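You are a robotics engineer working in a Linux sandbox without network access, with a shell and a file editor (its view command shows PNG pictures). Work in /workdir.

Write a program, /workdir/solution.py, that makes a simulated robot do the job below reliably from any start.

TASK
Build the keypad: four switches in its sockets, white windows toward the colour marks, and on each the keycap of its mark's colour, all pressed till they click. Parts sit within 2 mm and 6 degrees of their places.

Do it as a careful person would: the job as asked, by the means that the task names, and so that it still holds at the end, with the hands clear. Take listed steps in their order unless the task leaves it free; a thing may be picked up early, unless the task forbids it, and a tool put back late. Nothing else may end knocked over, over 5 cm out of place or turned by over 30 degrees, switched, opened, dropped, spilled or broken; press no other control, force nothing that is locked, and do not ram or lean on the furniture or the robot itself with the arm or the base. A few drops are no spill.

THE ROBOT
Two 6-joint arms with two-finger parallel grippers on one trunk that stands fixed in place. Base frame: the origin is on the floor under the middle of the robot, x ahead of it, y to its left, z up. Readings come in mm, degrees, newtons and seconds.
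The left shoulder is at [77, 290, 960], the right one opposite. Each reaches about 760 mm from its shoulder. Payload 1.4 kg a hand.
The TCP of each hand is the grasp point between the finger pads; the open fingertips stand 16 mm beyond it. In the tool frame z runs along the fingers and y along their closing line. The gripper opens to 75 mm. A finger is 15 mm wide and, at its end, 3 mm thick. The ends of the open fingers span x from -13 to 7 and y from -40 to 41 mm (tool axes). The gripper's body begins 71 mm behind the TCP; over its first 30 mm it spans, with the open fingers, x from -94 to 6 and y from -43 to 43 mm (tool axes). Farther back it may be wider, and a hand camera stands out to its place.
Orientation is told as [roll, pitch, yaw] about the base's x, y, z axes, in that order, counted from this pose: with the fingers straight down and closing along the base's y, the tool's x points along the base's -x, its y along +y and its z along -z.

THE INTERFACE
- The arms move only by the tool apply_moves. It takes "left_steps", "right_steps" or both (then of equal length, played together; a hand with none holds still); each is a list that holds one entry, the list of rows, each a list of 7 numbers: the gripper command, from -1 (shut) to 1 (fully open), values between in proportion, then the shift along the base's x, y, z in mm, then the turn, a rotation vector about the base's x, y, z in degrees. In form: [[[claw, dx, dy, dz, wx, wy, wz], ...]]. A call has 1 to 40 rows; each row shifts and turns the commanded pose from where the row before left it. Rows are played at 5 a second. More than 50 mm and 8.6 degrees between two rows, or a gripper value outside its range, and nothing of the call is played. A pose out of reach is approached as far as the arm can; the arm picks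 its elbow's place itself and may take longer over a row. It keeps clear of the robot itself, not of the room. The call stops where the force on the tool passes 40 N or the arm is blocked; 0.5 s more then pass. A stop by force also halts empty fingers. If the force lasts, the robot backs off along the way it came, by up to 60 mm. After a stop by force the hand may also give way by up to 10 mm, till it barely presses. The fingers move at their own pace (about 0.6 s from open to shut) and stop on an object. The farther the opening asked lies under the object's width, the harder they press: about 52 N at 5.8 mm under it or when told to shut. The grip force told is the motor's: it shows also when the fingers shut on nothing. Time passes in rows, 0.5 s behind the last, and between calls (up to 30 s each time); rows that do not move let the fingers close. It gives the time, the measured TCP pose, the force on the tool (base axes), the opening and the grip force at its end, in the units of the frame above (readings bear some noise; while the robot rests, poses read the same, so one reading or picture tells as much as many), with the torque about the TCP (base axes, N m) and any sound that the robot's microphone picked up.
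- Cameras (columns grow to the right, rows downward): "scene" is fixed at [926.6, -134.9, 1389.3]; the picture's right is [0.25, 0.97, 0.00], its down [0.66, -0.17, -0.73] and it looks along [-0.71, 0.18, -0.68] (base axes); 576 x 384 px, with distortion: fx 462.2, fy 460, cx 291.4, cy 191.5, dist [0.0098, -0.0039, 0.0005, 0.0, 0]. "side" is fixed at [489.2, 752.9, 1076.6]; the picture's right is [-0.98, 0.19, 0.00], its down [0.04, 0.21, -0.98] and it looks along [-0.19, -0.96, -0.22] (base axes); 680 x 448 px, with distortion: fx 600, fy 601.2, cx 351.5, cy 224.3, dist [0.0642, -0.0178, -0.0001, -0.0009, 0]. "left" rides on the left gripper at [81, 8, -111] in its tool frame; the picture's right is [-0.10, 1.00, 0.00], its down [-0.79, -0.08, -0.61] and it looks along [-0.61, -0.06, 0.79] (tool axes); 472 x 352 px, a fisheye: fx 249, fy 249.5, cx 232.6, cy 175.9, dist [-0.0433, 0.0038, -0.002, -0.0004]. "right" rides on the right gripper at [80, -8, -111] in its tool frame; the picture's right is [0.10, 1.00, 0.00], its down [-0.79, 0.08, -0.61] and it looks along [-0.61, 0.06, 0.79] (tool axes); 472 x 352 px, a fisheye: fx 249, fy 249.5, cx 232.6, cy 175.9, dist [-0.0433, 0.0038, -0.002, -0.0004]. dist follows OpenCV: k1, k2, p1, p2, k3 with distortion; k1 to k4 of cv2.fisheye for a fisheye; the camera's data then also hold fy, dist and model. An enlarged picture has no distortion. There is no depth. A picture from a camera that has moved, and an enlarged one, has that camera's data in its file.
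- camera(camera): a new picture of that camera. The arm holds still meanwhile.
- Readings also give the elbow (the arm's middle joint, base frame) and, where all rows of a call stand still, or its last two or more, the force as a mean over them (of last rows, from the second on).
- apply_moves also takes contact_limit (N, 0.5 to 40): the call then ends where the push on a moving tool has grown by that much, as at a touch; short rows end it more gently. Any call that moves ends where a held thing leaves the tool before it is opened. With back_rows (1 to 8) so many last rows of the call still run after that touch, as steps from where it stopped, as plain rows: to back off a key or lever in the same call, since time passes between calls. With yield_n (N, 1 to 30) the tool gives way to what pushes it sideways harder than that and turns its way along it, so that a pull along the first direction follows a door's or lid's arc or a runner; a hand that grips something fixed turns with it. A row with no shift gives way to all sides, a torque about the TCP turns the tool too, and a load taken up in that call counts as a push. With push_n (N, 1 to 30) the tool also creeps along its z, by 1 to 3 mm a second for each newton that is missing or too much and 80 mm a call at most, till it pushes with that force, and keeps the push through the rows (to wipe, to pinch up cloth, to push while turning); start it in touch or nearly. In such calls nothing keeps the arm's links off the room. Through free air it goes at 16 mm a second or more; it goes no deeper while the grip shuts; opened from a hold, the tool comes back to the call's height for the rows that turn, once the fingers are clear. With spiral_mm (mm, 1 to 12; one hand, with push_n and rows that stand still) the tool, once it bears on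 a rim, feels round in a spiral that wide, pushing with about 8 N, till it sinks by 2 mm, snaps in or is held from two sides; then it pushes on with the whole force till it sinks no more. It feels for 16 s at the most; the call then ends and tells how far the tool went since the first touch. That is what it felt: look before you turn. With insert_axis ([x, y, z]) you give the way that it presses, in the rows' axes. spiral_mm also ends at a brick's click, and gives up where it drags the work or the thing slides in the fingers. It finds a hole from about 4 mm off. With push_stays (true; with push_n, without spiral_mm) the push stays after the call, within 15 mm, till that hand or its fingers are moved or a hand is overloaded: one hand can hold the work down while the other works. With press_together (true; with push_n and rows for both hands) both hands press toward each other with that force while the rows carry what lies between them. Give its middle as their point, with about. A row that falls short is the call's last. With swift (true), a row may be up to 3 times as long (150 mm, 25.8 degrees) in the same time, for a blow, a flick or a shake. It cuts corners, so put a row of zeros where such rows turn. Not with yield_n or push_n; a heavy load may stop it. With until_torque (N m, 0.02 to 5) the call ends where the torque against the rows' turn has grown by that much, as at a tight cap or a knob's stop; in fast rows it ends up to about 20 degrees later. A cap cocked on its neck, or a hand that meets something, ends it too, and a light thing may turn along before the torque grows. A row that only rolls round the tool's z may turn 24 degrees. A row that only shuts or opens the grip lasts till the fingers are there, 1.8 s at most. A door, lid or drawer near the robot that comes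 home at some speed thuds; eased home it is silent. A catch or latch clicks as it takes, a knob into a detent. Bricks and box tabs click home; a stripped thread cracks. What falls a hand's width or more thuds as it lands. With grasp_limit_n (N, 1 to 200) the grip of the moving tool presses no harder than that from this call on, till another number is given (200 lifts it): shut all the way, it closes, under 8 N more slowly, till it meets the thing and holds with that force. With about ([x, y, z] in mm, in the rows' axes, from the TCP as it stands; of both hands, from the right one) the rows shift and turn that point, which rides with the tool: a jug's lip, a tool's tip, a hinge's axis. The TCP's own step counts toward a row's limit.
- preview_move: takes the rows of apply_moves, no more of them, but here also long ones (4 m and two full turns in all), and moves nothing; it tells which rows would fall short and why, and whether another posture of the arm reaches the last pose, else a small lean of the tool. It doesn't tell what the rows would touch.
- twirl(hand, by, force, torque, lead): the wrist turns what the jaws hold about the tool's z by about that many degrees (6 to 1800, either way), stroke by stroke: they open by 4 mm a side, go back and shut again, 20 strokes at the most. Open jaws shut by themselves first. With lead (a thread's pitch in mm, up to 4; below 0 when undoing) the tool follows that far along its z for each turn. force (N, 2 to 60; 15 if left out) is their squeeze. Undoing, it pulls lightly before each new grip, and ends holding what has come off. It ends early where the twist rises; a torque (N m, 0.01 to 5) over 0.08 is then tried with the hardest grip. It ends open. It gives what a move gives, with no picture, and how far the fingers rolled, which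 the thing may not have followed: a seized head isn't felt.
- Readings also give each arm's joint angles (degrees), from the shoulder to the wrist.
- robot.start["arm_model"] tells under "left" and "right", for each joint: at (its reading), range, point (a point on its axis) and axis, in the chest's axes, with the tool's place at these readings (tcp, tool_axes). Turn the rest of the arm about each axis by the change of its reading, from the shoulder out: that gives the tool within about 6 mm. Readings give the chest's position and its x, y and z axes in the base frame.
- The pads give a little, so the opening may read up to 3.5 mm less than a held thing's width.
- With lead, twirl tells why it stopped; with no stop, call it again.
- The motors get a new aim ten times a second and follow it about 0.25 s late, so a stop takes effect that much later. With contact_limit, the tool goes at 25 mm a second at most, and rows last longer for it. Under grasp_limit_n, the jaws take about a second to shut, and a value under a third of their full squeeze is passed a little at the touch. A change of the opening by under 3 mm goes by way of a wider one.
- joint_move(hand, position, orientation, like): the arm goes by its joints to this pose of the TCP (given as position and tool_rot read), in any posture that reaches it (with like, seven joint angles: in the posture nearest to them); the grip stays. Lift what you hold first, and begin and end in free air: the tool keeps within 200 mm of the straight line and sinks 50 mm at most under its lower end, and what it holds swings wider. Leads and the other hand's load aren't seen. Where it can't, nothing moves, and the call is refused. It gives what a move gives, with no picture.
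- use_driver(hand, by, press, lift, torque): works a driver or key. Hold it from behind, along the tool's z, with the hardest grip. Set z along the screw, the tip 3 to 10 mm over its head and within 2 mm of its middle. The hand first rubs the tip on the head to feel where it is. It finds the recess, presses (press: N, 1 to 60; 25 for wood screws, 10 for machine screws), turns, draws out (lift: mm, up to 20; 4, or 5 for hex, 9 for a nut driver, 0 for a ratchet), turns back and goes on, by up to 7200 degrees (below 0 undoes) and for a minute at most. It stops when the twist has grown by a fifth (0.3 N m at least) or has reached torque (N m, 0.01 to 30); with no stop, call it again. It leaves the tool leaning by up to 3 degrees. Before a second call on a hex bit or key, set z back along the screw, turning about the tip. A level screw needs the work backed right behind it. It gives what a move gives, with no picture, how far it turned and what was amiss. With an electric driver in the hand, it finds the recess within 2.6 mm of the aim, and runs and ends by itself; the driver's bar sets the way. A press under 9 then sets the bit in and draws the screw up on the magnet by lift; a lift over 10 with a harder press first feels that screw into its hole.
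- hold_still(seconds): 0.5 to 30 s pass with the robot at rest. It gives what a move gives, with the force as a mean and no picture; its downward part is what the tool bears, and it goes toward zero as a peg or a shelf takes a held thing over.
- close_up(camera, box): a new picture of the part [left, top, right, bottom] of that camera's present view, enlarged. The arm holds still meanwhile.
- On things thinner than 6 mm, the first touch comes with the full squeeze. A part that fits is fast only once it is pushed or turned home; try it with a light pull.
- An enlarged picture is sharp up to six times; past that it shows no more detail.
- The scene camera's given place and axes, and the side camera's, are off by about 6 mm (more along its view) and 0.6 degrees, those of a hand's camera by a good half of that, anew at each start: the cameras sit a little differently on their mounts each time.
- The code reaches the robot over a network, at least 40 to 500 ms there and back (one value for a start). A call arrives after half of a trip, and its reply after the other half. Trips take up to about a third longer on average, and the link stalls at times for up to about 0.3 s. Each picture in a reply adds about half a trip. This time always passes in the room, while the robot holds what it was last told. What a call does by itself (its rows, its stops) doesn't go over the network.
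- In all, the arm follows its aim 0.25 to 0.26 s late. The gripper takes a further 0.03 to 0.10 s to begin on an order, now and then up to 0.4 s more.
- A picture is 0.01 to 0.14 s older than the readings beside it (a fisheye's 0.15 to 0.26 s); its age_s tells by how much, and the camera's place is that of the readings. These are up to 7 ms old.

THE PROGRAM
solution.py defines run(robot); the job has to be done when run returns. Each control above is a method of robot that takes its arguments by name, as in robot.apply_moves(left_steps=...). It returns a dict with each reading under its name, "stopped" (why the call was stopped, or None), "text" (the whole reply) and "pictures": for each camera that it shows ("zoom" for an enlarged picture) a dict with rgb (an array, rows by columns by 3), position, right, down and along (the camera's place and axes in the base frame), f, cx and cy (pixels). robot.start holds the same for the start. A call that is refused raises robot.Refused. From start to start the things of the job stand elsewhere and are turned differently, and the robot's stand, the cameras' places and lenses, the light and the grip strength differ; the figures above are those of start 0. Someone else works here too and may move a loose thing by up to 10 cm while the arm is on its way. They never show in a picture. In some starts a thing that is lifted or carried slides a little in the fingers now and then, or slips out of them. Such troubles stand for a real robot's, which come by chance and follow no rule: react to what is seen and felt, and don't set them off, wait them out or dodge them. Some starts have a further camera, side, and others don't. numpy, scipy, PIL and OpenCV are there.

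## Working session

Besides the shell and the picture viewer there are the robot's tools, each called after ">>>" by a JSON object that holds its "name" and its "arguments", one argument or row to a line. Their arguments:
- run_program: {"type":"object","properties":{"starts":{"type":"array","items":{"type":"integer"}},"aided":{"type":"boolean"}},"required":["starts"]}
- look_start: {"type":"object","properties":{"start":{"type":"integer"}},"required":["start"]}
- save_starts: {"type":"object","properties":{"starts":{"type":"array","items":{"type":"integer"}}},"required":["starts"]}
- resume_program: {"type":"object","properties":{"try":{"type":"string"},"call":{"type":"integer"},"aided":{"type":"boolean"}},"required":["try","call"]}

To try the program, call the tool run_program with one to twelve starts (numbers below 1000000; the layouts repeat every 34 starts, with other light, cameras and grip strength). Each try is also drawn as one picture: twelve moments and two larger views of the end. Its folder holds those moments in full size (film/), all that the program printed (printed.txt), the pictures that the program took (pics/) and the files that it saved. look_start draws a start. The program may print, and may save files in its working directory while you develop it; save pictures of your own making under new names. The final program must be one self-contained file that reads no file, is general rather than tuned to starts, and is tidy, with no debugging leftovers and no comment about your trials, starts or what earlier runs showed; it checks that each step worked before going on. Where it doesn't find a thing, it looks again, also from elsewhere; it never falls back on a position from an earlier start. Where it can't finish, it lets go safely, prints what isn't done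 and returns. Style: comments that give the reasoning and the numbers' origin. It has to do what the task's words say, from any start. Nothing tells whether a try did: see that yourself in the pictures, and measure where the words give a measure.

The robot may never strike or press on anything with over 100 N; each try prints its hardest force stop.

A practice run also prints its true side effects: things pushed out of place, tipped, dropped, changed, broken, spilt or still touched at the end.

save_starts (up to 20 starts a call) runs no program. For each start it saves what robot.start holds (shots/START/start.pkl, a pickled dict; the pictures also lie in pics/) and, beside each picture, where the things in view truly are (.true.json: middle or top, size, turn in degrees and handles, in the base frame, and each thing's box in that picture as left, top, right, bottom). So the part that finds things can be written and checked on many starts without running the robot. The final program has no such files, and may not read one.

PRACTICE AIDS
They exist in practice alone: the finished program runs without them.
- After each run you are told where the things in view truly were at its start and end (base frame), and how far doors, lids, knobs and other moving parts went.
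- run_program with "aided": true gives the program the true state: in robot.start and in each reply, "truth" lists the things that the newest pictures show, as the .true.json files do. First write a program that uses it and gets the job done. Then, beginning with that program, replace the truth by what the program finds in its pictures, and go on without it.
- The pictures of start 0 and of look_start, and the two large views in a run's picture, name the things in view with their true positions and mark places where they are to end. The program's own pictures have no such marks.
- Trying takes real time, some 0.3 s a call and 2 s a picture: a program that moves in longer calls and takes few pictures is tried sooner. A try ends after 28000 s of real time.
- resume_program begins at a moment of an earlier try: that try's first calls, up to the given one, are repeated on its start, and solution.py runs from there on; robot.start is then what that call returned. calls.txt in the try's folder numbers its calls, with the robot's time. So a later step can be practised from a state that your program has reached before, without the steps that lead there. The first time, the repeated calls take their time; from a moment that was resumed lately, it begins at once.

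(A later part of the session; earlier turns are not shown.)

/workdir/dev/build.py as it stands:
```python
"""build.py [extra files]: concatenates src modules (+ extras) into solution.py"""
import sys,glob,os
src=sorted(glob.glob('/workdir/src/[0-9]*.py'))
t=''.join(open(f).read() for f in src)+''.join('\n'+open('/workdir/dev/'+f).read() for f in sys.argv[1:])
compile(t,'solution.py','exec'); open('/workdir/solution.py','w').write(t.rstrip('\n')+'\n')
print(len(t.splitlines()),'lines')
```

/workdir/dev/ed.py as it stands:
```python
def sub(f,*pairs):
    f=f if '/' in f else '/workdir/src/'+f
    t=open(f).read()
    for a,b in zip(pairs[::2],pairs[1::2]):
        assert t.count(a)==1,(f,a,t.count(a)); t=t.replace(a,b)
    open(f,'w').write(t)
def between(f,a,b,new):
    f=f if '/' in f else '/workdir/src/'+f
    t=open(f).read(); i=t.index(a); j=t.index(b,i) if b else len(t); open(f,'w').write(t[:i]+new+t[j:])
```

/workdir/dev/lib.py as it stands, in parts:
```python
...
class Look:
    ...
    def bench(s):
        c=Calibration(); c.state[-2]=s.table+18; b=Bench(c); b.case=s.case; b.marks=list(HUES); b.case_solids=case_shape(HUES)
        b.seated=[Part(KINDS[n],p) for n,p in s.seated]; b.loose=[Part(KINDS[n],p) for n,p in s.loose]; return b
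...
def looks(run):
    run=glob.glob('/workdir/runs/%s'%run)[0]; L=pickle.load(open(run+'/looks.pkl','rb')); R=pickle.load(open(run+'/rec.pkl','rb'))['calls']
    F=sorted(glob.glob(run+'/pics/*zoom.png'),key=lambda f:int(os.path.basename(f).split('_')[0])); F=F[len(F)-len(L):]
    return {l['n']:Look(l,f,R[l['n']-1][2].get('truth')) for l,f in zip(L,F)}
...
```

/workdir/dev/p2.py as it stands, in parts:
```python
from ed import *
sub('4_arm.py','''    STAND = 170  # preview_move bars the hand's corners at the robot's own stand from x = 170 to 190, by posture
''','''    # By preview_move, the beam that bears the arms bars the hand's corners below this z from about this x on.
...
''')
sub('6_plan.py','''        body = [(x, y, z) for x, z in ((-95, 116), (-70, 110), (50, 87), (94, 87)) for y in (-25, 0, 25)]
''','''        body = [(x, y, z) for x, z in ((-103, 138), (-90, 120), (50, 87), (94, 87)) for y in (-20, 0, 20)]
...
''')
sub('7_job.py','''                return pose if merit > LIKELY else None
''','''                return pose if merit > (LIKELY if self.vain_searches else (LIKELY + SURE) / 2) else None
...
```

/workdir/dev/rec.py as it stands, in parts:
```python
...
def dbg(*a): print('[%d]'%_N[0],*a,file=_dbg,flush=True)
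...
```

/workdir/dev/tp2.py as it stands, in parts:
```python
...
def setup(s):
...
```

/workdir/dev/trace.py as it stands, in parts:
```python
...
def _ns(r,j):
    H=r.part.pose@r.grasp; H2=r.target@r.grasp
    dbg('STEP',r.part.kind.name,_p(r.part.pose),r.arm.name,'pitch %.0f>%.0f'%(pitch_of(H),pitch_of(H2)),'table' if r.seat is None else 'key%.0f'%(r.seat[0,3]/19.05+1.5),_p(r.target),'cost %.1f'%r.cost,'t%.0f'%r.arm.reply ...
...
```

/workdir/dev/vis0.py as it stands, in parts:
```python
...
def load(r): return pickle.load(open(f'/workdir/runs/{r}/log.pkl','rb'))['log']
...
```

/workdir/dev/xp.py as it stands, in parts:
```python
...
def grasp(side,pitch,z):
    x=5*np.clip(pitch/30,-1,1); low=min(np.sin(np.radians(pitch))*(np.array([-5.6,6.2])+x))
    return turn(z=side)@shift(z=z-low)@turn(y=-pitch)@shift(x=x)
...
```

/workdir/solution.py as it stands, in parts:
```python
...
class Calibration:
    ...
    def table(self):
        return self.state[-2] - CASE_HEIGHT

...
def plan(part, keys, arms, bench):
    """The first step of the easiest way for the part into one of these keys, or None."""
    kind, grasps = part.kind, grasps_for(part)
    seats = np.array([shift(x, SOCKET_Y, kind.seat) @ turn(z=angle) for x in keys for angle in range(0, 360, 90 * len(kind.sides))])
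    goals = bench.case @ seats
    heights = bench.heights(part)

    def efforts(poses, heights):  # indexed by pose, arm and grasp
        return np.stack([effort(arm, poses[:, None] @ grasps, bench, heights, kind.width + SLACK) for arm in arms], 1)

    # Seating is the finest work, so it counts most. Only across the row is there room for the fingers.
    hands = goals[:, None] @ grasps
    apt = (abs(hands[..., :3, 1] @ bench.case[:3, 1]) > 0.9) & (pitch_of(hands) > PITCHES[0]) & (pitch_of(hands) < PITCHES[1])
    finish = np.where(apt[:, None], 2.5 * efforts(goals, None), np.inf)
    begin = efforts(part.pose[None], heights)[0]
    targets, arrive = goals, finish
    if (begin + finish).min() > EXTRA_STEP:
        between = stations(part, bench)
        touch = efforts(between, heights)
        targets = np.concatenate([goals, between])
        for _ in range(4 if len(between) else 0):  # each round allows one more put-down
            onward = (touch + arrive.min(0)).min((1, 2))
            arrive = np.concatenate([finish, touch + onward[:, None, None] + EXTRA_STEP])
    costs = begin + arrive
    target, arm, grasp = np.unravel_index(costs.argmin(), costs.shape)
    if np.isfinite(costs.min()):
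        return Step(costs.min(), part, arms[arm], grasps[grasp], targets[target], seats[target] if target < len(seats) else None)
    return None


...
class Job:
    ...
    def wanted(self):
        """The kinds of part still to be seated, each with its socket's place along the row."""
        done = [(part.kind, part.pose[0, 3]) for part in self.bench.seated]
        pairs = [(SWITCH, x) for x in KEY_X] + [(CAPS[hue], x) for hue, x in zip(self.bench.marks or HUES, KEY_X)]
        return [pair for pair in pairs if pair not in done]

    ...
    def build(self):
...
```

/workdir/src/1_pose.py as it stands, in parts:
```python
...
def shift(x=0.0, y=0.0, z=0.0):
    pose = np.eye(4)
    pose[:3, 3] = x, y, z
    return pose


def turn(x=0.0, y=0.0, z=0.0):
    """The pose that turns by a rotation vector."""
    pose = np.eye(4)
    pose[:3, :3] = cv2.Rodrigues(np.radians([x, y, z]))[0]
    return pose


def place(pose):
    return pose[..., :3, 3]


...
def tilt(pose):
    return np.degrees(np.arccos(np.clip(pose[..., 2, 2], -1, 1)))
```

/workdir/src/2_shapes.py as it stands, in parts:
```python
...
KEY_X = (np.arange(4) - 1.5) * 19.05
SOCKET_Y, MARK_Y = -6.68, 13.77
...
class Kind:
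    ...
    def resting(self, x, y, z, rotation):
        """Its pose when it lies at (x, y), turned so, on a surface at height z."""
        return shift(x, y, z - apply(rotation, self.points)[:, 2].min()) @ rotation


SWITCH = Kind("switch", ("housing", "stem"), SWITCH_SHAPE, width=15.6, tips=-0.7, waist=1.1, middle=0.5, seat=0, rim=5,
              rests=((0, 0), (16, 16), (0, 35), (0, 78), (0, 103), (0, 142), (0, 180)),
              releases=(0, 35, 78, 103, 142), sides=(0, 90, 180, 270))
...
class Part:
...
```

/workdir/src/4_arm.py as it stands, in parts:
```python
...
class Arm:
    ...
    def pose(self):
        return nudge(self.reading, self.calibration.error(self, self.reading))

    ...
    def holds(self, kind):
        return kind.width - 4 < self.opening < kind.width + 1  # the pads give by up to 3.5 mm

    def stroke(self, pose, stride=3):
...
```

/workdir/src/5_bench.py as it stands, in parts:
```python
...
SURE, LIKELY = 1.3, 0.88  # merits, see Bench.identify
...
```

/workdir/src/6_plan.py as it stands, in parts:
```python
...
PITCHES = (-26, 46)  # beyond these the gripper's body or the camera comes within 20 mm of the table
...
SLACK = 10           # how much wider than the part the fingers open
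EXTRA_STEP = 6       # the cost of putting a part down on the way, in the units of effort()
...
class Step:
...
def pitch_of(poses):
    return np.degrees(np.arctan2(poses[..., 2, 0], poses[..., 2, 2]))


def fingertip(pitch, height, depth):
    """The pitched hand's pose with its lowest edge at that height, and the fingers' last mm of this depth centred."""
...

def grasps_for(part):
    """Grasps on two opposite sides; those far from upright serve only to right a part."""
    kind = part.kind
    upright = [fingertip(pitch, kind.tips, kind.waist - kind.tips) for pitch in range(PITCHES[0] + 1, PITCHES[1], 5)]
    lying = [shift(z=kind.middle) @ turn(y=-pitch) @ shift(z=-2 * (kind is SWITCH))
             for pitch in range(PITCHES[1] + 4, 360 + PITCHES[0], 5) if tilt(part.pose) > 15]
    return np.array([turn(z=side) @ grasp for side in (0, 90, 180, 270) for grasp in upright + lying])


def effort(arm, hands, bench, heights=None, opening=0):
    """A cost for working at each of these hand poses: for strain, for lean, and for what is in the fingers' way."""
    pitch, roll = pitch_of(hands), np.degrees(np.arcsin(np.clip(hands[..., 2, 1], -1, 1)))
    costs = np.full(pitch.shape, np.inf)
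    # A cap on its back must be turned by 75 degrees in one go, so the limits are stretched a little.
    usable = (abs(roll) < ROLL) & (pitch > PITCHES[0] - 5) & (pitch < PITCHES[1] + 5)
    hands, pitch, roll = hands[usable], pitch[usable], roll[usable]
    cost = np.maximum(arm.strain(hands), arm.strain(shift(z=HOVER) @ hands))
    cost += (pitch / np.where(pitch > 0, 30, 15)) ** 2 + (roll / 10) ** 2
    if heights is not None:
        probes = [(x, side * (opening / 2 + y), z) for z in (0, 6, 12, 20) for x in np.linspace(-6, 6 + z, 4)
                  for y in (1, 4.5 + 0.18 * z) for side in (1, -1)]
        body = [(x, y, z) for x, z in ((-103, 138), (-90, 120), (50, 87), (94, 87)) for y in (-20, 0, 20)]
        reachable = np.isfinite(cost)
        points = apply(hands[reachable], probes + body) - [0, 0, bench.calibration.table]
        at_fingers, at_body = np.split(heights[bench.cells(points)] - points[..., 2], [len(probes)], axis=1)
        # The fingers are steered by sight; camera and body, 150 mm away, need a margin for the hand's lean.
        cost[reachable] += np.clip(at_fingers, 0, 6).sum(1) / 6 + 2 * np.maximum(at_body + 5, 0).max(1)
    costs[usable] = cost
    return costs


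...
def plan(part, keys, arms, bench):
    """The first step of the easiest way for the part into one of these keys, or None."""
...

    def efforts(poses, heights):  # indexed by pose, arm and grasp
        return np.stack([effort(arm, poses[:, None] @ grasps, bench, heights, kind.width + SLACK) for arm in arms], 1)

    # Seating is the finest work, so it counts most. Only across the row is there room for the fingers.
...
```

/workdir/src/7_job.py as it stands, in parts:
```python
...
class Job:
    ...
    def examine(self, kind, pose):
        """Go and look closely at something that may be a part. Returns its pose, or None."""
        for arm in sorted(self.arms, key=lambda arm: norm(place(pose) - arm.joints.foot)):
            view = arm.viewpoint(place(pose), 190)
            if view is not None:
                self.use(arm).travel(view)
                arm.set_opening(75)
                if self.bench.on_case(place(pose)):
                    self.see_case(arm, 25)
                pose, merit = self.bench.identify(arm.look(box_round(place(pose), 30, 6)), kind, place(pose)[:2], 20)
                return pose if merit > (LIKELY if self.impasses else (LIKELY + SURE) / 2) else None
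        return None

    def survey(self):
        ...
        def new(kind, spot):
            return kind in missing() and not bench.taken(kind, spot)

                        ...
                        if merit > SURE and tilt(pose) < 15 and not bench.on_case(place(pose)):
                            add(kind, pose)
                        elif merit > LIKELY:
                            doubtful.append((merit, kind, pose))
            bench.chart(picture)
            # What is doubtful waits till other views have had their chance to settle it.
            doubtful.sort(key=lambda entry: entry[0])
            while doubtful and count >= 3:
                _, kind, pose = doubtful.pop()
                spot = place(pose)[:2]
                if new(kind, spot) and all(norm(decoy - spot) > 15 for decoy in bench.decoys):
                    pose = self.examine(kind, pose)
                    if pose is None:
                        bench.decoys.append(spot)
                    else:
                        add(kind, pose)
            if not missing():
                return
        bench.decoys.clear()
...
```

```bash
cd /workdir/dev; cat > e1.py <<'EOF'
from ed import *
between('6_plan.py','def grasps_for(part):','def effort(','''def grasps_for(part):
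    """Grasps on two opposite sides; those far from upright serve only to right a part."""
    kind = part.kind
    upright = [fingertip(pitch, kind.tips, kind.waist - kind.tips) for pitch in range(PITCHES[0] + 1, PITCHES[1], 5)]
    lying = [shift(z=kind.middle) @ turn(y=-pitch) @ shift(z=-2 * (kind is SWITCH))
             for pitch in range(PITCHES[1] + 4, 360 + PITCHES[0], 5) if tilt(part.pose) > 15]
    # Far out the hand can't turn to every side, so a switch that lies crosswise is taken by its post and stem.
    endwise = [shift(z=1) @ turn(z=angle) @ turn(x=side) @ shift(z=-3) for angle in range(0, 360, 5) for side in (90, -90)
               if kind is SWITCH and 60 < tilt(part.pose) < 120]
    return np.array([turn(z=side) @ grasp for side in (0, 90, 180, 270) for grasp in upright + lying] + endwise)


''')
sub('6_plan.py','''    def efforts(poses, heights):  # indexed by pose, arm and grasp
        return np.stack([effort(arm, poses[:, None] @ grasps, bench, heights, kind.width + SLACK) for arm in arms], 1)
''','''    def efforts(poses, heights):  # indexed by pose, arm and grasp; an endwise one is unsteady and a last resort
        costs = np.stack([effort(arm, poses[:, None] @ grasps, bench, heights, kind.width + SLACK) for arm in arms], 1)
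        return costs + 2 * EXTRA_STEP * (abs(grasps[:, 2, 1]) > 0.5)
''')
sub('4_arm.py','''        return kind.width - 4 < self.opening < kind.width + 1  # the pads give by up to 3.5 mm
''','''        return abs(self.opening - kind.width) < 4  # the pads give by up to 3.5 mm; a switch is 3 mm longer than wide
''')
sub('7_job.py','return pose if merit > (LIKELY if self.impasses else (LIKELY + SURE) / 2) else None','return pose if merit > LIKELY else None',
'''                _, kind, pose = doubtful.pop()
                spot = place(pose)[:2]
                if new(kind, spot) and all(norm(decoy - spot) > 15 for decoy in bench.decoys):''','''                merit, kind, pose = doubtful.pop()
                spot = place(pose)[:2]
                if new(kind, spot) and (merit > SURE or all(norm(decoy - spot) > 15 for decoy in bench.decoys)):''')
EOF
python3 e1.py; time python3 tp2.py 60
```

```text
272 fail 3 Counter({2: 135, 3: 105, 1: 17, 4: 12})
2 [692.   1.] 103 yaw 232 reach 699 FAIL
11 [687.  21.] 103 yaw 10 reach 687 FAIL
16 [674.  69.] 103 yaw 289 reach 657 FAIL
real	1m0.563s
user	1m43.448s
sys	0m7.137s
```

```bash
cd /workdir/dev; grep -n "identify switch\|EXAMINE\|SETBACK" ../runs/031_start215/dbg.txt | tail -22; cat > t.py <<'EOF'
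from tp2 import *
L=looks('031_start215')
n=[k for k,l in L.items() if any(a=='switch' and tilt(p)>60 for a,p in l.loose)]
print(n[:5])
l=L[n[0]] if n else None
arms,b,sw=setup(215%34)
for yaw in range(0,360,20):
    b.loose=[p for p in b.loose if p.kind is not SWITCH]
    p=Part(SWITCH,SWITCH.resting(619,-165,750,turn(z=yaw)@turn(y=103))); b.loose.append(p); b.footholds.append(np.array([619,-165]))
    x=KEY_X[1]; b.seated=[Part(SWITCH,shift(k,SOCKET_Y,0)) for k in KEY_X if k!=x]; o=[]
    for _ in range(7):
        st=plan(p,[x],arms,b)
        if st is None: o.append('FAIL'); break
        h=p.pose@st.grasp
        o.append('%s%s%.0f/%.0f>t%.0f(%.0f)'%('E'*int(abs(st.grasp[2,1])>.5),st.arm.name[0],pitch_of(h),np.degrees(np.arcsin(h[2,1])),tilt(st.target),st.cost))
        if st.seat is not None: break
        p.pose=st.target
    print(yaw,*o)
EOF
python3 t.py
```

```text
93:[238] identify switch 698.0 6.0 False 0.24 merit 0.00
98:[249] identify switch 268.0 152.0 False 0.00 merit 0.00
99:[254] identify switch 196.0 184.0 False 0.25 merit 0.00
100:[260] identify switch 625.0 -161.8 (625 -163 761.8 h-61 t103) 0.99 merit 1.38
101:[260] EXAMINE switch (625 -162 760.9 h-79 t102) (625 -163 761.8 h-61 t103)
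102:[260] SETBACK no part that is wanted lies within reach 0.57
103:[265] identify switch 628.0 -162.0 (624 -161 761.8 h-77 t102) 0.99 merit 1.44
104:[266] identify switch 704.0 -30.0 (699 -28 766.2 h-9 t98) 0.61 merit 0.58
105:[267] identify switch 702.0 -2.0 False 0.53 merit 0.00
110:[278] identify switch 268.0 150.0 False 0.00 merit 0.00
111:[283] identify switch 200.0 182.0 False 0.10 merit 0.00
112:[289] identify switch 624.4 -161.2 (625 -163 762.4 h-68 t102) 0.95 merit 1.44
113:[289] EXAMINE switch (624 -161 761.8 h-77 t102) (625 -163 762.4 h-68 t102)
114:[289] SETBACK no part that is wanted lies within reach 0.45
115:[294] identify switch 626.0 -162.0 (624 -161 761.2 h-76 t102) 0.98 merit 1.45
116:[295] identify switch 704.0 -28.0 (698 -25 766.1 h-85 t98) 0.65 merit 0.53
117:[296] identify switch 700.0 6.0 False 0.19 merit 0.00
122:[307] identify switch 268.0 154.0 False 0.00 merit 0.00
123:[312] identify switch 200.0 182.0 False 0.20 merit 0.00
124:[318] identify switch 624.5 -161.1 (626 -164 761.9 h-67 t103) 0.79 merit 1.12
125:[318] EXAMINE switch (624 -161 761.2 h-76 t102) (626 -164 761.9 h-67 t103)
126:[318] SETBACK no part that is wanted lies within reach 0.54
[197, 199, 201, 205, 208]
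0 r27/0>t103(21) l-18/0>t35(12) r-15/0>t0(2)
20 r27/0>t103(20) l-18/0>t35(12) r-15/0>t0(2)
40 r32/0>t103(21) l-18/0>t35(12) r-15/0>t0(2)
60 r37/0>t103(21) l-18/0>t35(12) r-15/0>t0(2)
80 Er35/-13>t78(47) l-8/0>t35(10) r-15/0>t0(2)
100 Er30/-13>t78(46) l-8/0>t35(10) r-15/0>t0(2)
120 Er25/-13>t78(45) l-8/0>t35(10) r-15/0>t0(2)
140 r43/0>t35(14) r-15/0>t0(2)
160 r43/0>t35(13) r-15/0>t0(2)
180 r48/0>t35(12) r-15/0>t0(2)
200 r48/0>t35(12) r-15/0>t0(2)
220 r48/0>t35(12) r-15/0>t0(2)
240 r48/0>t35(12) r-15/0>t0(2)
260 r48/0>t35(15) r-15/0>t0(2)
280 Er30/13>t78(46) r-8/0>t35(10) r-15/0>t0(2)
300 Er35/13>t78(47) r-8/0>t35(10) r-15/0>t0(2)
320 r42/0>t103(22) l-18/0>t35(12) r-15/0>t0(2)
340 r32/0>t103(21) l-18/0>t35(12) r-15/0>t0(2)
```

```bash
cd /workdir/dev; cat > endw.py <<'EOF'
# ---- practice only: makes the planner take a lying switch endwise, to exercise that grasp
import inspect as _insp
_E=[0]
def _force(begin,grasps,part):
    e=abs(grasps[:,2,1])>0.5
    if e.any() and _E[0]<2 and np.isfinite(begin[:,e]).any(): return np.where(e,begin,np.inf)
    return begin
_ns0=Job.next_step
def _next(j):
    L=[p for p in j.bench.loose if p.kind is SWITCH and (tilt(p.pose)>15 or getattr(p,'was',0))]
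    if not L:
        if _E[0]: raise KeyboardInterrupt
        return _ns0(j)
    L[0].was=1; s=plan(L[0],[x for k,x in j.wanted() if k is SWITCH],j.arms,j.bench)
    if s is None: return _ns0(j)
    _ns(s,j)
    if abs(s.grasp[2,1])>.5: _E[0]+=1; dbg('ENDWISE')
    return s
Job.next_step=_next
_run2=run
def run(robot):
    try: _run2(robot)
    except KeyboardInterrupt: print('practice end')
EOF
python3 build.py rec.py trace.py endw.py; python3 - <<'EOF'
t=open('/workdir/solution.py').read()
a='begin = efforts(part.pose[None], heights)[0]'
assert a in t
open('/workdir/solution.py','w').write(t.replace(a,'begin = _force(efforts(part.pose[None], heights)[0], grasps, part)'))
EOF
python3 - <<'EOF'
import pickle
lay=pickle.load(open('/workdir/dev/lay.pkl','rb'))
for s in range(34):
    for t in lay[s]:
        if t.get('tilt',0)>10: print(s,t)
EOF
```

```text
1709 lines
2 {'name': 'key switch', 'centre': [442.0, 139.0, 758.0], 'size': [16.0, 16.0, 18.0], 'yaw': -70.0, 'tilt': 142, 'foot_top_z': [746.0, 770.0], 'box': [175, 160, 184, 171]}
5 {'name': 'key switch', 'centre': [565.0, -19.0, 758.0], 'size': [16.0, 16.0, 18.0], 'yaw': 100.0, 'tilt': 103, 'foot_top_z': [748.0, 767.0]}
```

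>>> {"name": "run_program", "arguments": {
  "starts": [5,39]
}}

```text
start 5: the program ran to its end; ended at 399 s after 191 calls; force stops 0; side effects: none; picture: runs/032_start5/film.png
truly, at the start (base frame, mm): keypad case middle [444.0, 7.0, 759.0], turned -104.0 degrees; key switch middle [483.0, 222.0, 759.0], turned 37.0 degrees; key switch middle [565.0, -19.0, 758.0], turned 100.0 degrees; key switch middle [372.0, 155.0, 759.0], turned -155.0 degrees; key switch middle [527.0, -87.0, 759.0], turned -153.0 degrees; green keycap middle [506.0, 82.0, 755.0], turned 157.0 degrees; red keycap middle [472.0, 137.0, 755.0], turned -168.0 degrees; blue keycap middle [397.0, 183.0, 755.0], turned 129.0 degrees; yellow keycap middle [601.0, 90.0, 755.0], turned 86.0 degrees; red circuit board middle [520.0, 280.0, 753.0], turned -45.0 degrees; antistatic brush middle [581.0, 194.0, 758.0], turned -37.0 degrees; switch holder middle [582.0, 16.0, 754.0], turned -61.0 degrees
truly, at the end (base frame, mm): keypad case middle [444.0, 7.0, 759.0], turned -104.0 degrees; key switch middle [483.0, 222.0, 759.0], turned 37.0 degrees; key switch middle [458.0, 33.0, 769.0], turned -104.0 degrees; key switch middle [372.0, 155.0, 759.0], turned -155.0 degrees; key switch middle [527.0, -87.0, 759.0], turned -153.0 degrees; green keycap middle [506.0, 82.0, 755.0], turned 157.0 degrees; red keycap middle [472.0, 137.0, 755.0], turned -168.0 degrees; blue keycap middle [397.0, 183.0, 755.0], turned 129.0 degrees; yellow keycap middle [601.0, 90.0, 755.0], turned 86.0 degrees; switch holder middle [582.0, 16.0, 754.0], turned -61.0 degrees; antistatic brush middle [581.0, 194.0, 758.0], turned -37.0 degrees; parts tray middle [684.0, 111.0, 758.0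], turned -45.0 degrees; red circuit board middle [520.0, 280.0, 753.0], turned -45.0 degrees; heat key middle [722.0, 179.0, 770.0], slid to -0.0 (shut 0.0, open 2.0); top pedestal drawer middle [518.0, 221.0, 503.0], slid to 0.0 (shut 0.0, open 455.0); screen warmer middle [716.0, 292.0, 761.0], turned -45.0 degrees
truly, parts that move: heat key slides from 0 (shut) to 2 (open) mm: -0 at the start, -0 to -0 on the way, -0 at the end; test key slides from 0 (shut) to 2 (open) mm: -0 at the start, -0 to -0 on the way, -0 at the end; top pedestal drawer slides from 0 (shut) to 455 (open) mm: 0 at the start, 0 to 0 on the way, 0 at the end; tweezer leg turns from 0 (shut) to 4 (open) degrees: -0 at the start, -0 to -0 on the way, -0 at the end; swivel cap turns from 0 (shut) to 360 (open) degrees: -0 at the start, -0 to -0 on the way, -0 at the end
Setback: the fingers do not get round the switch
practice end

start 39: the program ran to its end; ended at 423 s after 187 calls; force stops 0; side effects: none; picture: runs/032_start39/film.png
truly, at the start (base frame, mm): keypad case middle [444.0, 6.0, 759.0], turned -104.0 degrees; key switch middle [483.0, 221.0, 759.0], turned 37.0 degrees; key switch middle [565.0, -19.0, 758.0], turned 100.0 degrees; key switch middle [372.0, 155.0, 759.0], turned -155.0 degrees; key switch middle [527.0, -87.0, 759.0], turned -153.0 degrees; green keycap middle [506.0, 82.0, 755.0], turned 157.0 degrees; red keycap middle [472.0, 137.0, 755.0], turned -168.0 degrees; blue keycap middle [397.0, 183.0, 755.0], turned 129.0 degrees; yellow keycap middle [601.0, 90.0, 755.0], turned 86.0 degrees; switch holder middle [582.0, 16.0, 754.0], turned -61.0 degrees; red circuit board middle [520.0, 279.0, 753.0], turned -45.0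 degrees; antistatic brush middle [581.0, 194.0, 758.0], turned -37.0 degrees
truly, at the end (base frame, mm): keypad case middle [444.0, 7.0, 759.0], turned -104.0 degrees; key switch middle [483.0, 221.0, 759.0], turned 37.0 degrees; key switch middle [458.0, 33.0, 769.0], turned -104.0 degrees; key switch middle [372.0, 155.0, 759.0], turned -155.0 degrees; key switch middle [527.0, -87.0, 759.0], turned -153.0 degrees; green keycap middle [506.0, 82.0, 755.0], turned 157.0 degrees; red keycap middle [472.0, 137.0, 755.0], turned -168.0 degrees; blue keycap middle [397.0, 183.0, 755.0], turned 129.0 degrees; yellow keycap middle [601.0, 90.0, 755.0], turned 86.0 degrees; switch holder middle [582.0, 16.0, 754.0], turned -61.0 degrees; antistatic brush middle [581.0, 194.0, 758.0], turned -37.0 degrees; parts tray middle [684.0, 111.0, 758.0], turned -45.0 degrees; red circuit board middle [520.0, 279.0, 753.0], turned -45.0 degrees; heat key middle [722.0, 179.0, 770.0], slid to -0.0 (shut 0.0, open 2.0); top pedestal drawer middle [518.0, 221.0, 503.0], slid to 0.0 (shut 0.0, open 455.0); screen warmer middle [716.0, 292.0, 761.0], turned -45.0 degrees
truly, parts that move: heat key slides from 0 (shut) to 2 (open) mm: -0 at the start, -0 to -0 on the way, -0 at the end; test key slides from 0 (shut) to 2 (open) mm: -0 at the start, -0 to -0 on the way, -0 at the end; top pedestal drawer slides from 0 (shut) to 455 (open) mm: 0 at the start, 0 to 0 on the way, 0 at the end; tweezer leg turns from 0 (shut) to 4 (open) degrees: -0 at the start, -0 to -0 on the way, -0 at the end; swivel cap turns from 0 (shut) to 360 (open) degrees: -0 at the start, -0 to -0 on the way, -0 at the end
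Setback: the fingers do not get round the switch
practice end
```

```bash
cd /workdir/dev; for s in 5 39; do grep -v "identify\|fingertips\| case " ../runs/032_start$s/dbg.txt | cut -c1-170 | head -70; echo; done
```

```text
[6] spot_case (436 18 768.0 h78 t0)
[78] EXAMINE switch (575 -15 760.3 h-79 t102) (577 -18 756.6 h-79 t100)
[78] STEP switch (577 -18 756.6 h-79 t100) left pitch 37>35 table (520 0 758.1 h-60 t78) cost 51.1 t164
[78] ENDWISE
[84]  part 0.85 -2.1 -2.2 2.9 -1.3 -3.0 -1.6 | miss -1.9 -0.7 -26.3
[86]  part 0.94 0.5 -0.0 0.4 0.2 -0.3 0.5 | miss 0.9 -1.2 -13.1
[88]  part 0.92 -0.4 -0.3 -0.7 0.8 -0.0 0.6 | miss -0.3 0.6 -3.4
[91]  part 0.94 -0.2 0.1 -0.1 -0.1 -0.1 0.2 | miss -0.2 0.2 -2.5
[94]  part 0.94 0.3 0.5 -0.2 0.2 0.0 0.1 | miss 0.4 0.5 -2.4
[97]  part 0.87 -0.6 0.2 -0.6 0.7 0.0 0.3 | miss 0.8 1.3 -2.3
[98] SETBACK the fingers do not get round the switch 0.87
[98] STEP switch (574 -19 758.4 h-79 t103) right pitch 2>-0 table (440 100 758.1 h150 t78) cost 49.6 t184
[98] ENDWISE
[105]  part 0.89 -0.6 1.1 0.8 1.7 0.9 -0.8 | miss 0.6 1.6 -27.3
[107]  part 0.90 1.1 -2.0 0.1 0.2 -0.2 -0.2 | miss 1.3 -2.8 -12.7
[109]  part 0.80 0.2 -0.2 -0.8 0.5 0.1 -0.0 | miss -0.2 -1.6 -3.0
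[112]  part 0.85 -0.0 0.1 -0.1 0.2 0.2 0.0 | miss 1.2 -0.2 -1.0
[114]  grip 17.0
[116]  held 0.85 -0.4 1.1 0.6 -0.4 1.0 0.1 | at  F-2
[119]  held 0.94 -0.0 -0.0 -0.0 0.0 -0.2 -0.0 | at -0.0 0.1 30.2 0.3 -0.2 0.2 F1
[129]  part 0.78 0.2 -0.6 0.7 0.3 -3.2 0.3 | miss 0.5 0.8 -25.2
[129] STEP switch (440 100 758.8 h150 t76) left pitch -26>50 table (440 100 758.7 h-0 t0) cost 12.0 t227
[135]  part 0.83 0.4 -0.6 -0.8 1.7 0.8 0.8 | miss 0.2 -0.4 -30.7
[137]  part 0.81 0.3 0.6 0.3 0.5 0.5 0.1 | miss -0.7 1.9 -14.2
[139]  part 0.74 -0.3 -0.2 -0.5 -2.3 0.7 -0.0 | miss -0.9 0.2 -0.6
[141]  grip 14.6
[143]  held 0.84 0.7 0.0 -0.0 1.0 -1.1 -0.8 | at -0.3 -0.9 27.4 98.5 -3.2 121.8 F-1
[146]  held 0.96 0.0 0.0 -0.1 0.0 0.1 0.0 | at -1.1 -1.4 31.5 -0.5 0.0 0.0 F1
[157]  part 0.86 -0.0 0.6 0.1 0.1 -0.6 -0.3 | miss 2.0 -0.9 -25.0
[157] STEP switch (440 97 758.8 h-0 t1) left pitch 1>-0 key3 (466 33 768.9 h77 t0) cost 0.1 t341
[161]  part 0.85 -0.4 -0.8 0.2 -0.1 0.5 0.1 | miss 0.1 -0.7 -29.9
[163]  part 0.84 0.0 -0.1 0.1 -0.0 -0.1 0.1 | miss 0.5 -0.6 -14.2
[165]  part 0.84 0.3 0.3 -0.2 0.2 -0.1 -0.1 | miss -0.5 0.4 -1.1
[167]  grip 14.6
[169]  held 0.78 0.6 0.0 -0.4 -0.8 -1.8 0.1 | at  F-2
[172]  held 0.83 -0.0 0.0 -0.0 0.1 0.7 -0.1 | at -0.9 0.9 30.5 -1.1 0.9 -0.1 F1
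[174]  held 0.80 0.0 0.0 0.1 -0.1 0.3 -0.1 | at -1.0 1.3 15.3 -0.1 1.0 0.2 F0
[176]  held 0.86 -0.0 0.0 0.1 0.2 0.1 0.1 | at -0.7 -0.3 10.6 0.5 0.7 0.4 F0
[178]  held 0.85 -0.1 0.0 0.2 0.0 -1.1 -0.1 | at -0.6 0.1 1.8 0.4 -1.2 -0.0 F4
[185]  seat switch open 0.99 0.5 -0.4 1.0 -1.3 -0.1 -0.1 left p10
[190] HEARD snap
[191]  push F8 drift 0.6 steps 3
[191] SEATED switch Fmax 8
[191] END ['switch', 'switch', 'switch', 'yellow keycap', 'blue keycap', 'red keycap', 'green keycap'] cpu 71 real 359

[6] spot_case (434 12 768.0 h78 t0)
[77] EXAMINE switch (573 -14 761.9 h-80 t102) (577 -17 760.8 h-79 t101)
[77] STEP switch (577 -17 760.8 h-79 t101) left pitch 36>35 table (520 0 761.5 h-60 t78) cost 49.9 t175
[77] ENDWISE
[83]  part 0.85 -2.3 -3.0 3.6 -1.7 -2.6 -1.0 | miss -1.4 -3.4 -25.0
[85]  part 0.93 0.3 -0.4 0.1 0.2 -0.2 0.4 | miss 1.2 0.1 -12.9
[87]  part 0.92 -0.3 0.2 -0.4 0.7 0.0 0.5 | miss -0.1 0.6 -2.3
[90]  part 0.89 0.0 0.8 -0.4 0.4 -0.1 0.3 | miss 0.4 0.8 -2.1
[93]  part 0.91 -0.2 -1.0 -0.4 -0.3 0.1 -0.2 | miss -0.7 0.1 -2.3
[96]  part 0.88 -0.3 0.4 -0.1 0.9 -0.0 0.4 | miss -0.2 0.7 -2.2
[97] SETBACK the fingers do not get round the switch 0.88
[97] STEP switch (574 -20 763.1 h-79 t103) right pitch -3>-5 table (440 100 761.5 h150 t78) cost 48.2 t199
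[97] ENDWISE
[103]  part 0.84 -0.4 2.4 0.2 1.9 0.7 -0.8 | miss 2.1 2.6 -26.0
[105]  part 0.82 1.1 -2.1 -0.6 -0.5 0.3 -0.4 | miss 0.1 -1.1 -17.0
[107]  part 0.83 0.3 0.2 -0.3 0.6 -0.2 0.1 | miss 0.3 -1.2 -0.1
[109]  grip 17.2
[111]  held 0.87 -0.3 1.2 -0.1 -0.2 0.7 -0.6 | at  F-1
[114]  held 0.96 -0.0 -0.0 -0.0 -0.0 -0.0 -0.0 | at -0.2 0.4 30.8 0.1 0.1 -0.2 F1
[123]  part 0.86 -0.3 0.1 1.3 0.8 -2.8 0.5 | miss -0.1 -0.3 -27.1
[123] STEP switch (439 100 762.8 h150 t76) left pitch -26>50 table (440 100 762.1 h-0 t0) cost 12.0 t245
[129]  part 0.83 0.8 -1.7 -1.8 1.3 0.3 0.3 | miss 1.0 -0.2 -32.7
[131]  part 0.83 0.1 -0.1 0.1 0.4 0.3 -0.1 | miss -0.8 0.5 -13.7
[133]  part 0.69 0.4 0.1 -1.1 -1.5 1.7 0.3 | miss 0.5 0.0 -2.5
[136]  part 0.68 0.9 1.6 0.7 -0.7 -0.6 0.2 | miss 0.3 1.0 1.7
[139]  part 0.71 -0.1 0.2 0.8 1.7 -0.9 -0.1 | miss 0.8 1.0 1.6
[142]  part 0.73 -0.1 -0.5 -0.4 -0.1 0.4 -0.0 | miss 1.2 -0.0 -0.4
[144]  grip 14.4
[146]  held 0.84 -0.3 0.0 0.1 1.3 0.3 -1.5 | at 0.3 0.5 27.0 98.0 -4.4 120.7 F-2
[149]  held 0.79 -0.0 0.0 -0.1 0.1 0.0 -0.0 | at 0.2 -0.2 31.1 -0.2 -0.1 -0.2 F2
[160]  part 0.88 0.2 1.3 -1.0 0.2 -0.6 -0.1 | miss 2.7 -0.4 -25.7
[160] STEP switch (440 99 761.2 h-0 t1) left pitch 1>0 key3 (465 34 771.8 h77 t0) cost 0.2 t373
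[164]  part 0.86 -0.3 -1.3 1.2 -0.1 0.4 -0.2 | miss -0.1 -1.2 -28.4
[166]  part 0.84 0.7 0.6 -0.0 -0.1 -0.1 0.1 | miss 1.0 -0.0 -14.3
[168]  part 0.83 0.1 -0.3 0.0 0.1 -0.0 -0.0 | miss 0.4 0.1 -0.4
[170]  grip 14.4
[172]  held 0.82 0.3 0.1 -0.3 -0.3 -2.0 -0.1 | at  F-0
[175]  held 0.80 0.0 -0.0 -0.1 0.3 0.0 0.1 | at -0.3 1.3 27.6 -0.9 0.3 0.1 F0
[177]  held 0.82 -0.0 0.0 -0.0 0.1 0.6 0.1 | at -1.2 0.8 17.5 -0.0 0.6 0.2 F0
[179]  held 0.86 0.0 0.0 -0.0 0.2 0.9 0.0 | at -1.0 -0.5 9.7 0.5 1.3 0.1 F0
[180] HEARD snap
[187]  seat switch clicked 1.00 0.1 -0.1 0.2 -1.9 -0.0 -0.2 left p10
[187] SEATED switch Fmax 7
[187] END ['switch', 'switch', 'switch', 'yellow keycap', 'blue keycap', 'red keycap', 'green keycap'] cpu 69 real 364
```

```bash
cd /workdir/dev; python3 - <<'EOF'
from ed import *
sub('6_plan.py','''    endwise = [shift(z=1) @ turn(z=angle) @ turn(x=side) @ shift(z=-3) for angle in range(0, 360, 5) for side in (90, -90)
               if kind is SWITCH and 60 < tilt(part.pose) < 120]
''','''    # They meet the pads near their lowest corner, or the pitched fingers would stand on the table.
    endwise = [shift(z=1) @ turn(z=angle) @ turn(x=side) @ shift(2.5, 0, -2) for angle in range(0, 360, 5)
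               for side in (90, -90) if kind is SWITCH and 60 < tilt(part.pose) < 120]
''')
EOF
cat > mk_endw.sh <<'EOF'
python3 build.py rec.py trace.py endw.py; python3 - <<'EOG'
t=open('/workdir/solution.py').read()
a='begin = efforts(part.pose[None], heights)[0]'
assert a in t
open('/workdir/solution.py','w').write(t.replace(a,'begin = _force(efforts(part.pose[None], heights)[0], grasps, part)'))
EOG
EOF
sh mk_endw.sh
```

```text
1710 lines
```

>>> {"name": "run_program", "arguments": {
  "starts": [5,73]
}}

```text
start 5: the program ran to its end; ended at 502 s after 264 calls; force stops 0; side effects: none; picture: runs/033_start5/film.png
truly, at the start (base frame, mm): keypad case middle [444.0, 7.0, 759.0], turned -104.0 degrees; key switch middle [483.0, 222.0, 759.0], turned 37.0 degrees; key switch middle [565.0, -19.0, 758.0], turned 100.0 degrees; key switch middle [372.0, 155.0, 759.0], turned -155.0 degrees; key switch middle [527.0, -87.0, 759.0], turned -153.0 degrees; green keycap middle [506.0, 82.0, 755.0], turned 157.0 degrees; red keycap middle [472.0, 137.0, 755.0], turned -168.0 degrees; blue keycap middle [397.0, 183.0, 755.0], turned 129.0 degrees; yellow keycap middle [601.0, 90.0, 755.0], turned 86.0 degrees; red circuit board middle [520.0, 280.0, 753.0], turned -45.0 degrees; antistatic brush middle [581.0, 194.0, 758.0], turned -37.0 degrees; switch holder middle [582.0, 16.0, 754.0], turned -61.0 degrees
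truly, at the end (base frame, mm): keypad case middle [444.0, 7.0, 759.0], turned -104.0 degrees; key switch middle [483.0, 222.0, 759.0], turned 37.0 degrees; key switch middle [458.0, 33.0, 769.0], turned -103.0 degrees; key switch middle [372.0, 155.0, 759.0], turned -155.0 degrees; key switch middle [527.0, -87.0, 759.0], turned -153.0 degrees; green keycap middle [506.0, 82.0, 755.0], turned 157.0 degrees; red keycap middle [472.0, 137.0, 755.0], turned -168.0 degrees; blue keycap middle [397.0, 183.0, 755.0], turned 129.0 degrees; yellow keycap middle [601.0, 90.0, 755.0], turned 86.0 degrees; switch holder middle [582.0, 16.0, 754.0], turned -61.0 degrees; antistatic brush middle [581.0, 194.0, 758.0], turned -37.0 degrees; parts tray middle [684.0, 111.0, 758.0], turned -45.0 degrees; red circuit board middle [520.0, 280.0, 753.0], turned -45.0 degrees; heat key middle [722.0, 179.0, 770.0], slid to -0.0 (shut 0.0, open 2.0); top pedestal drawer middle [518.0, 221.0, 503.0], slid to 0.0 (shut 0.0, open 455.0); screen warmer middle [716.0, 292.0, 761.0], turned -45.0 degrees
truly, parts that move: heat key slides from 0 (shut) to 2 (open) mm: -0 at the start, -0 to -0 on the way, -0 at the end; test key slides from 0 (shut) to 2 (open) mm: -0 at the start, -0 to -0 on the way, -0 at the end; top pedestal drawer slides from 0 (shut) to 455 (open) mm: 0 at the start, 0 to 0 on the way, 0 at the end; tweezer leg turns from 0 (shut) to 4 (open) degrees: -0 at the start, -0 to -0 on the way, -0 at the end; swivel cap turns from 0 (shut) to 360 (open) degrees: -0 at the start, -0 to -0 on the way, -0 at the end
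Setback: the fingers do not get round the switch
Setback: the fingers do not get round the switch
practice end

start 73: the program ran to its end; ended at 379 s after 207 calls; force stops 0; side effects: none; picture: runs/033_start73/film.png
truly, at the start (base frame, mm): keypad case middle [444.0, 6.0, 759.0], turned -104.0 degrees; key switch middle [483.0, 221.0, 759.0], turned 37.0 degrees; key switch middle [565.0, -19.0, 758.0], turned 100.0 degrees; key switch middle [372.0, 155.0, 759.0], turned -155.0 degrees; key switch middle [527.0, -87.0, 759.0], turned -153.0 degrees; green keycap middle [506.0, 82.0, 755.0], turned 157.0 degrees; red keycap middle [472.0, 137.0, 755.0], turned -168.0 degrees; blue keycap middle [397.0, 183.0, 755.0], turned 129.0 degrees; yellow keycap middle [601.0, 90.0, 755.0], turned 86.0 degrees; red circuit board middle [520.0, 279.0, 753.0], turned -45.0 degrees; antistatic brush middle [581.0, 194.0, 758.0], turned -37.0 degrees; switch holder middle [582.0, 16.0, 754.0], turned -61.0 degrees; parts tray middle [684.0, 111.0, 758.0], turned -45.0 degrees; test key middle [573.0, 469.0, 768.0], slid to -0.0 (shut 0.0, open 2.0); tweezer leg middle [275.0, 542.0, 755.0], turned to -0.0 degrees (shut 0.0, open 4.0); heat key middle [722.0, 179.0, 770.0], slid to -0.0 (shut 0.0, open 2.0)
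truly, at the end (base frame, mm): keypad case middle [444.0, 6.0, 759.0], turned -104.0 degrees; key switch middle [483.0, 221.0, 759.0], turned 37.0 degrees; key switch middle [458.0, 32.0, 769.0], turned -104.0 degrees; key switch middle [372.0, 155.0, 759.0], turned -155.0 degrees; key switch middle [527.0, -87.0, 759.0], turned -153.0 degrees; green keycap middle [506.0, 82.0, 755.0], turned 157.0 degrees; red keycap middle [472.0, 137.0, 755.0], turned -168.0 degrees; blue keycap middle [397.0, 183.0, 755.0], turned 129.0 degrees; yellow keycap middle [601.0, 90.0, 755.0], turned 86.0 degrees; switch holder middle [582.0, 16.0, 754.0], turned -61.0 degrees; antistatic brush middle [581.0, 194.0, 758.0], turned -37.0 degrees; parts tray middle [684.0, 111.0, 758.0], turned -45.0 degrees; red circuit board middle [520.0, 279.0, 753.0], turned -45.0 degrees; heat key middle [722.0, 179.0, 770.0], slid to -0.0 (shut 0.0, open 2.0); top pedestal drawer middle [518.0, 221.0, 503.0], slid to 0.0 (shut 0.0, open 455.0); screen warmer middle [716.0, 292.0, 761.0], turned -45.0 degrees
truly, parts that move: test key slides from 0 (shut) to 2 (open) mm: -0 at the start, -0 to -0 on the way, -0 at the end; tweezer leg turns from 0 (shut) to 4 (open) degrees: -0 at the start, -0 to -0 on the way, -0 at the end; heat key slides from 0 (shut) to 2 (open) mm: -0 at the start, -0 to -0 on the way, -0 at the end; top pedestal drawer slides from 0 (shut) to 455 (open) mm: 0 at the start, 0 to 0 on the way, 0 at the end; swivel cap turns from 0 (shut) to 360 (open) degrees: -0 at the start, -0 to -0 on the way, -0 at the end
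practice end
```

```bash
cd /workdir/dev; for s in 5 73; do grep -v "identify\|fingertips\| case " ../runs/033_start$s/dbg.txt | cut -c1-170 | head -24; echo; done
```

```text
[6] spot_case (436 16 768.0 h78 t0)
[78] EXAMINE switch (574 -16 760.7 h-80 t102) (577 -17 758.0 h-79 t100)
[78] STEP switch (577 -17 758.0 h-79 t100) left pitch 37>35 table (520 0 758.7 h-60 t78) cost 49.4 t159
[78] ENDWISE
[84]  part 0.83 -2.7 -3.0 2.3 -1.1 -3.0 -1.0 | miss -2.8 -1.3 -26.9
[86]  part 0.90 -0.1 -0.5 0.3 0.2 -0.1 0.2 | miss 0.2 -2.0 -13.1
[88]  part 0.93 -0.0 0.5 -0.6 0.4 -0.0 0.6 | miss -0.1 0.3 -4.0
[91]  part 0.92 -0.1 0.4 0.4 0.5 -0.2 0.5 | miss 0.0 0.6 -0.6
[93]  grip 17.0
[95]  held 0.92 -0.3 1.1 0.3 0.5 -0.3 0.0 | at  F-1
[98]  held 0.92 -0.1 -0.0 -0.0 -0.0 0.0 -0.1 | at -0.8 0.2 31.8 0.1 -0.1 0.0 F1
[107]  part 0.86 -2.5 -1.1 1.7 10.7 -22.9 -0.3 | miss -2.0 -1.0 -25.6
[107] STEP switch (517 -1 760.5 h-61 t103) right pitch 2>-0 table (440 100 758.7 h150 t78) cost 45.6 t178
[107] ENDWISE
[113]  part 0.85 -1.9 -0.9 -1.5 1.8 1.1 -0.3 | miss -1.1 -0.9 -31.8
[115]  part 0.79 1.4 -1.4 0.1 -0.3 0.3 -0.5 | miss 0.5 -0.6 -14.3
[117]  part 0.73 -0.1 0.1 -0.7 0.4 0.2 -0.1 | miss 0.5 -0.4 -0.7
[119]  grip 17.0
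[121]  held 0.61 0.7 1.5 0.4 -3.9 0.2 -0.1 | at  F-1
[124]  held 0.71 -0.0 -0.1 -0.0 -0.6 0.1 -0.2 | at 0.0 1.6 31.1 -0.2 -0.5 0.1 F0
[135]  part 0.85 2.1 -1.0 1.7 1.0 -2.5 0.1 | miss 0.6 -0.2 -21.5
[135] STEP switch (443 99 760.4 h150 t76) left pitch -26>50 table (440 100 759.3 h-0 t0) cost 11.9 t237
[141]  part 0.85 -0.5 0.4 -1.3 1.2 0.4 0.4 | miss -1.3 1.4 -31.4
[143]  part 0.82 -0.2 -0.5 -0.4 0.1 -0.1 -0.1 | miss 1.1 0.1 -14.6

[6] spot_case (440 8 768.0 h78 t0)
[78] EXAMINE switch (572 -14 761.1 h-80 t101) (577 -17 759.6 h-78 t100)
[78] STEP switch (577 -17 759.6 h-78 t100) left pitch 37>35 table (520 0 760.7 h-60 t78) cost 49.6 t143
[78] ENDWISE
[84]  part 0.80 -2.0 -3.3 2.5 -1.3 -2.4 -1.2 | miss -2.1 -2.1 -27.8
[86]  part 0.88 -0.6 -2.5 0.5 -0.0 -0.3 -0.0 | miss 1.8 -2.5 -10.7
[88]  part 0.88 -0.4 0.1 -0.3 0.5 0.1 0.1 | miss -0.9 0.2 -3.7
[91]  part 0.92 0.1 0.6 -0.0 0.1 -0.1 0.2 | miss 0.3 0.9 -1.3
[94]  part 0.88 0.1 -0.0 -0.2 0.0 0.1 -0.1 | miss -0.2 0.2 -0.6
[96]  grip 17.0
[98]  held 0.85 -0.3 0.9 0.4 -0.0 -0.2 0.4 | at  F-2
[101]  held 0.88 -0.1 -0.0 -0.0 -0.3 0.3 -0.1 | at -0.2 0.6 33.0 0.4 -0.3 -0.3 F2
[111]  part 0.78 -3.9 -1.4 1.1 10.5 -22.6 -0.4 | miss -2.5 -2.1 -24.9
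[111] STEP switch (515 -3 761.8 h-61 t103) right pitch 2>-0 table (440 100 760.7 h150 t78) cost 45.7 t165
[111] ENDWISE
[117]  part 0.88 -0.7 2.4 -1.0 1.5 1.0 -0.4 | miss -0.6 2.4 -29.9
[119]  part 0.76 1.2 -0.9 -0.7 0.5 0.2 -0.2 | miss 1.3 -1.6 -16.2
[121]  part 0.79 -0.1 -0.2 0.4 0.1 -0.6 0.0 | miss 0.6 -0.4 -0.0
[123]  grip 17.0
[125]  held 0.82 -0.7 1.2 0.0 -0.2 1.3 0.3 | at  F-1
[128]  held 0.89 -0.0 -0.0 -0.0 -0.0 -0.0 -0.0 | at -0.5 -0.7 30.9 -0.1 -0.2 -0.0 F1
[137]  part 0.85 1.0 -0.8 1.4 0.8 -2.7 0.2 | miss 0.8 -0.9 -25.3
[137] STEP switch (440 101 762.1 h150 t76) left pitch -26>50 table (440 100 761.3 h-0 t0) cost 12.1 t222
[143]  part 0.75 -0.5 -2.9 -2.4 2.3 0.3 0.3 | miss 1.0 -2.6 -31.6
```

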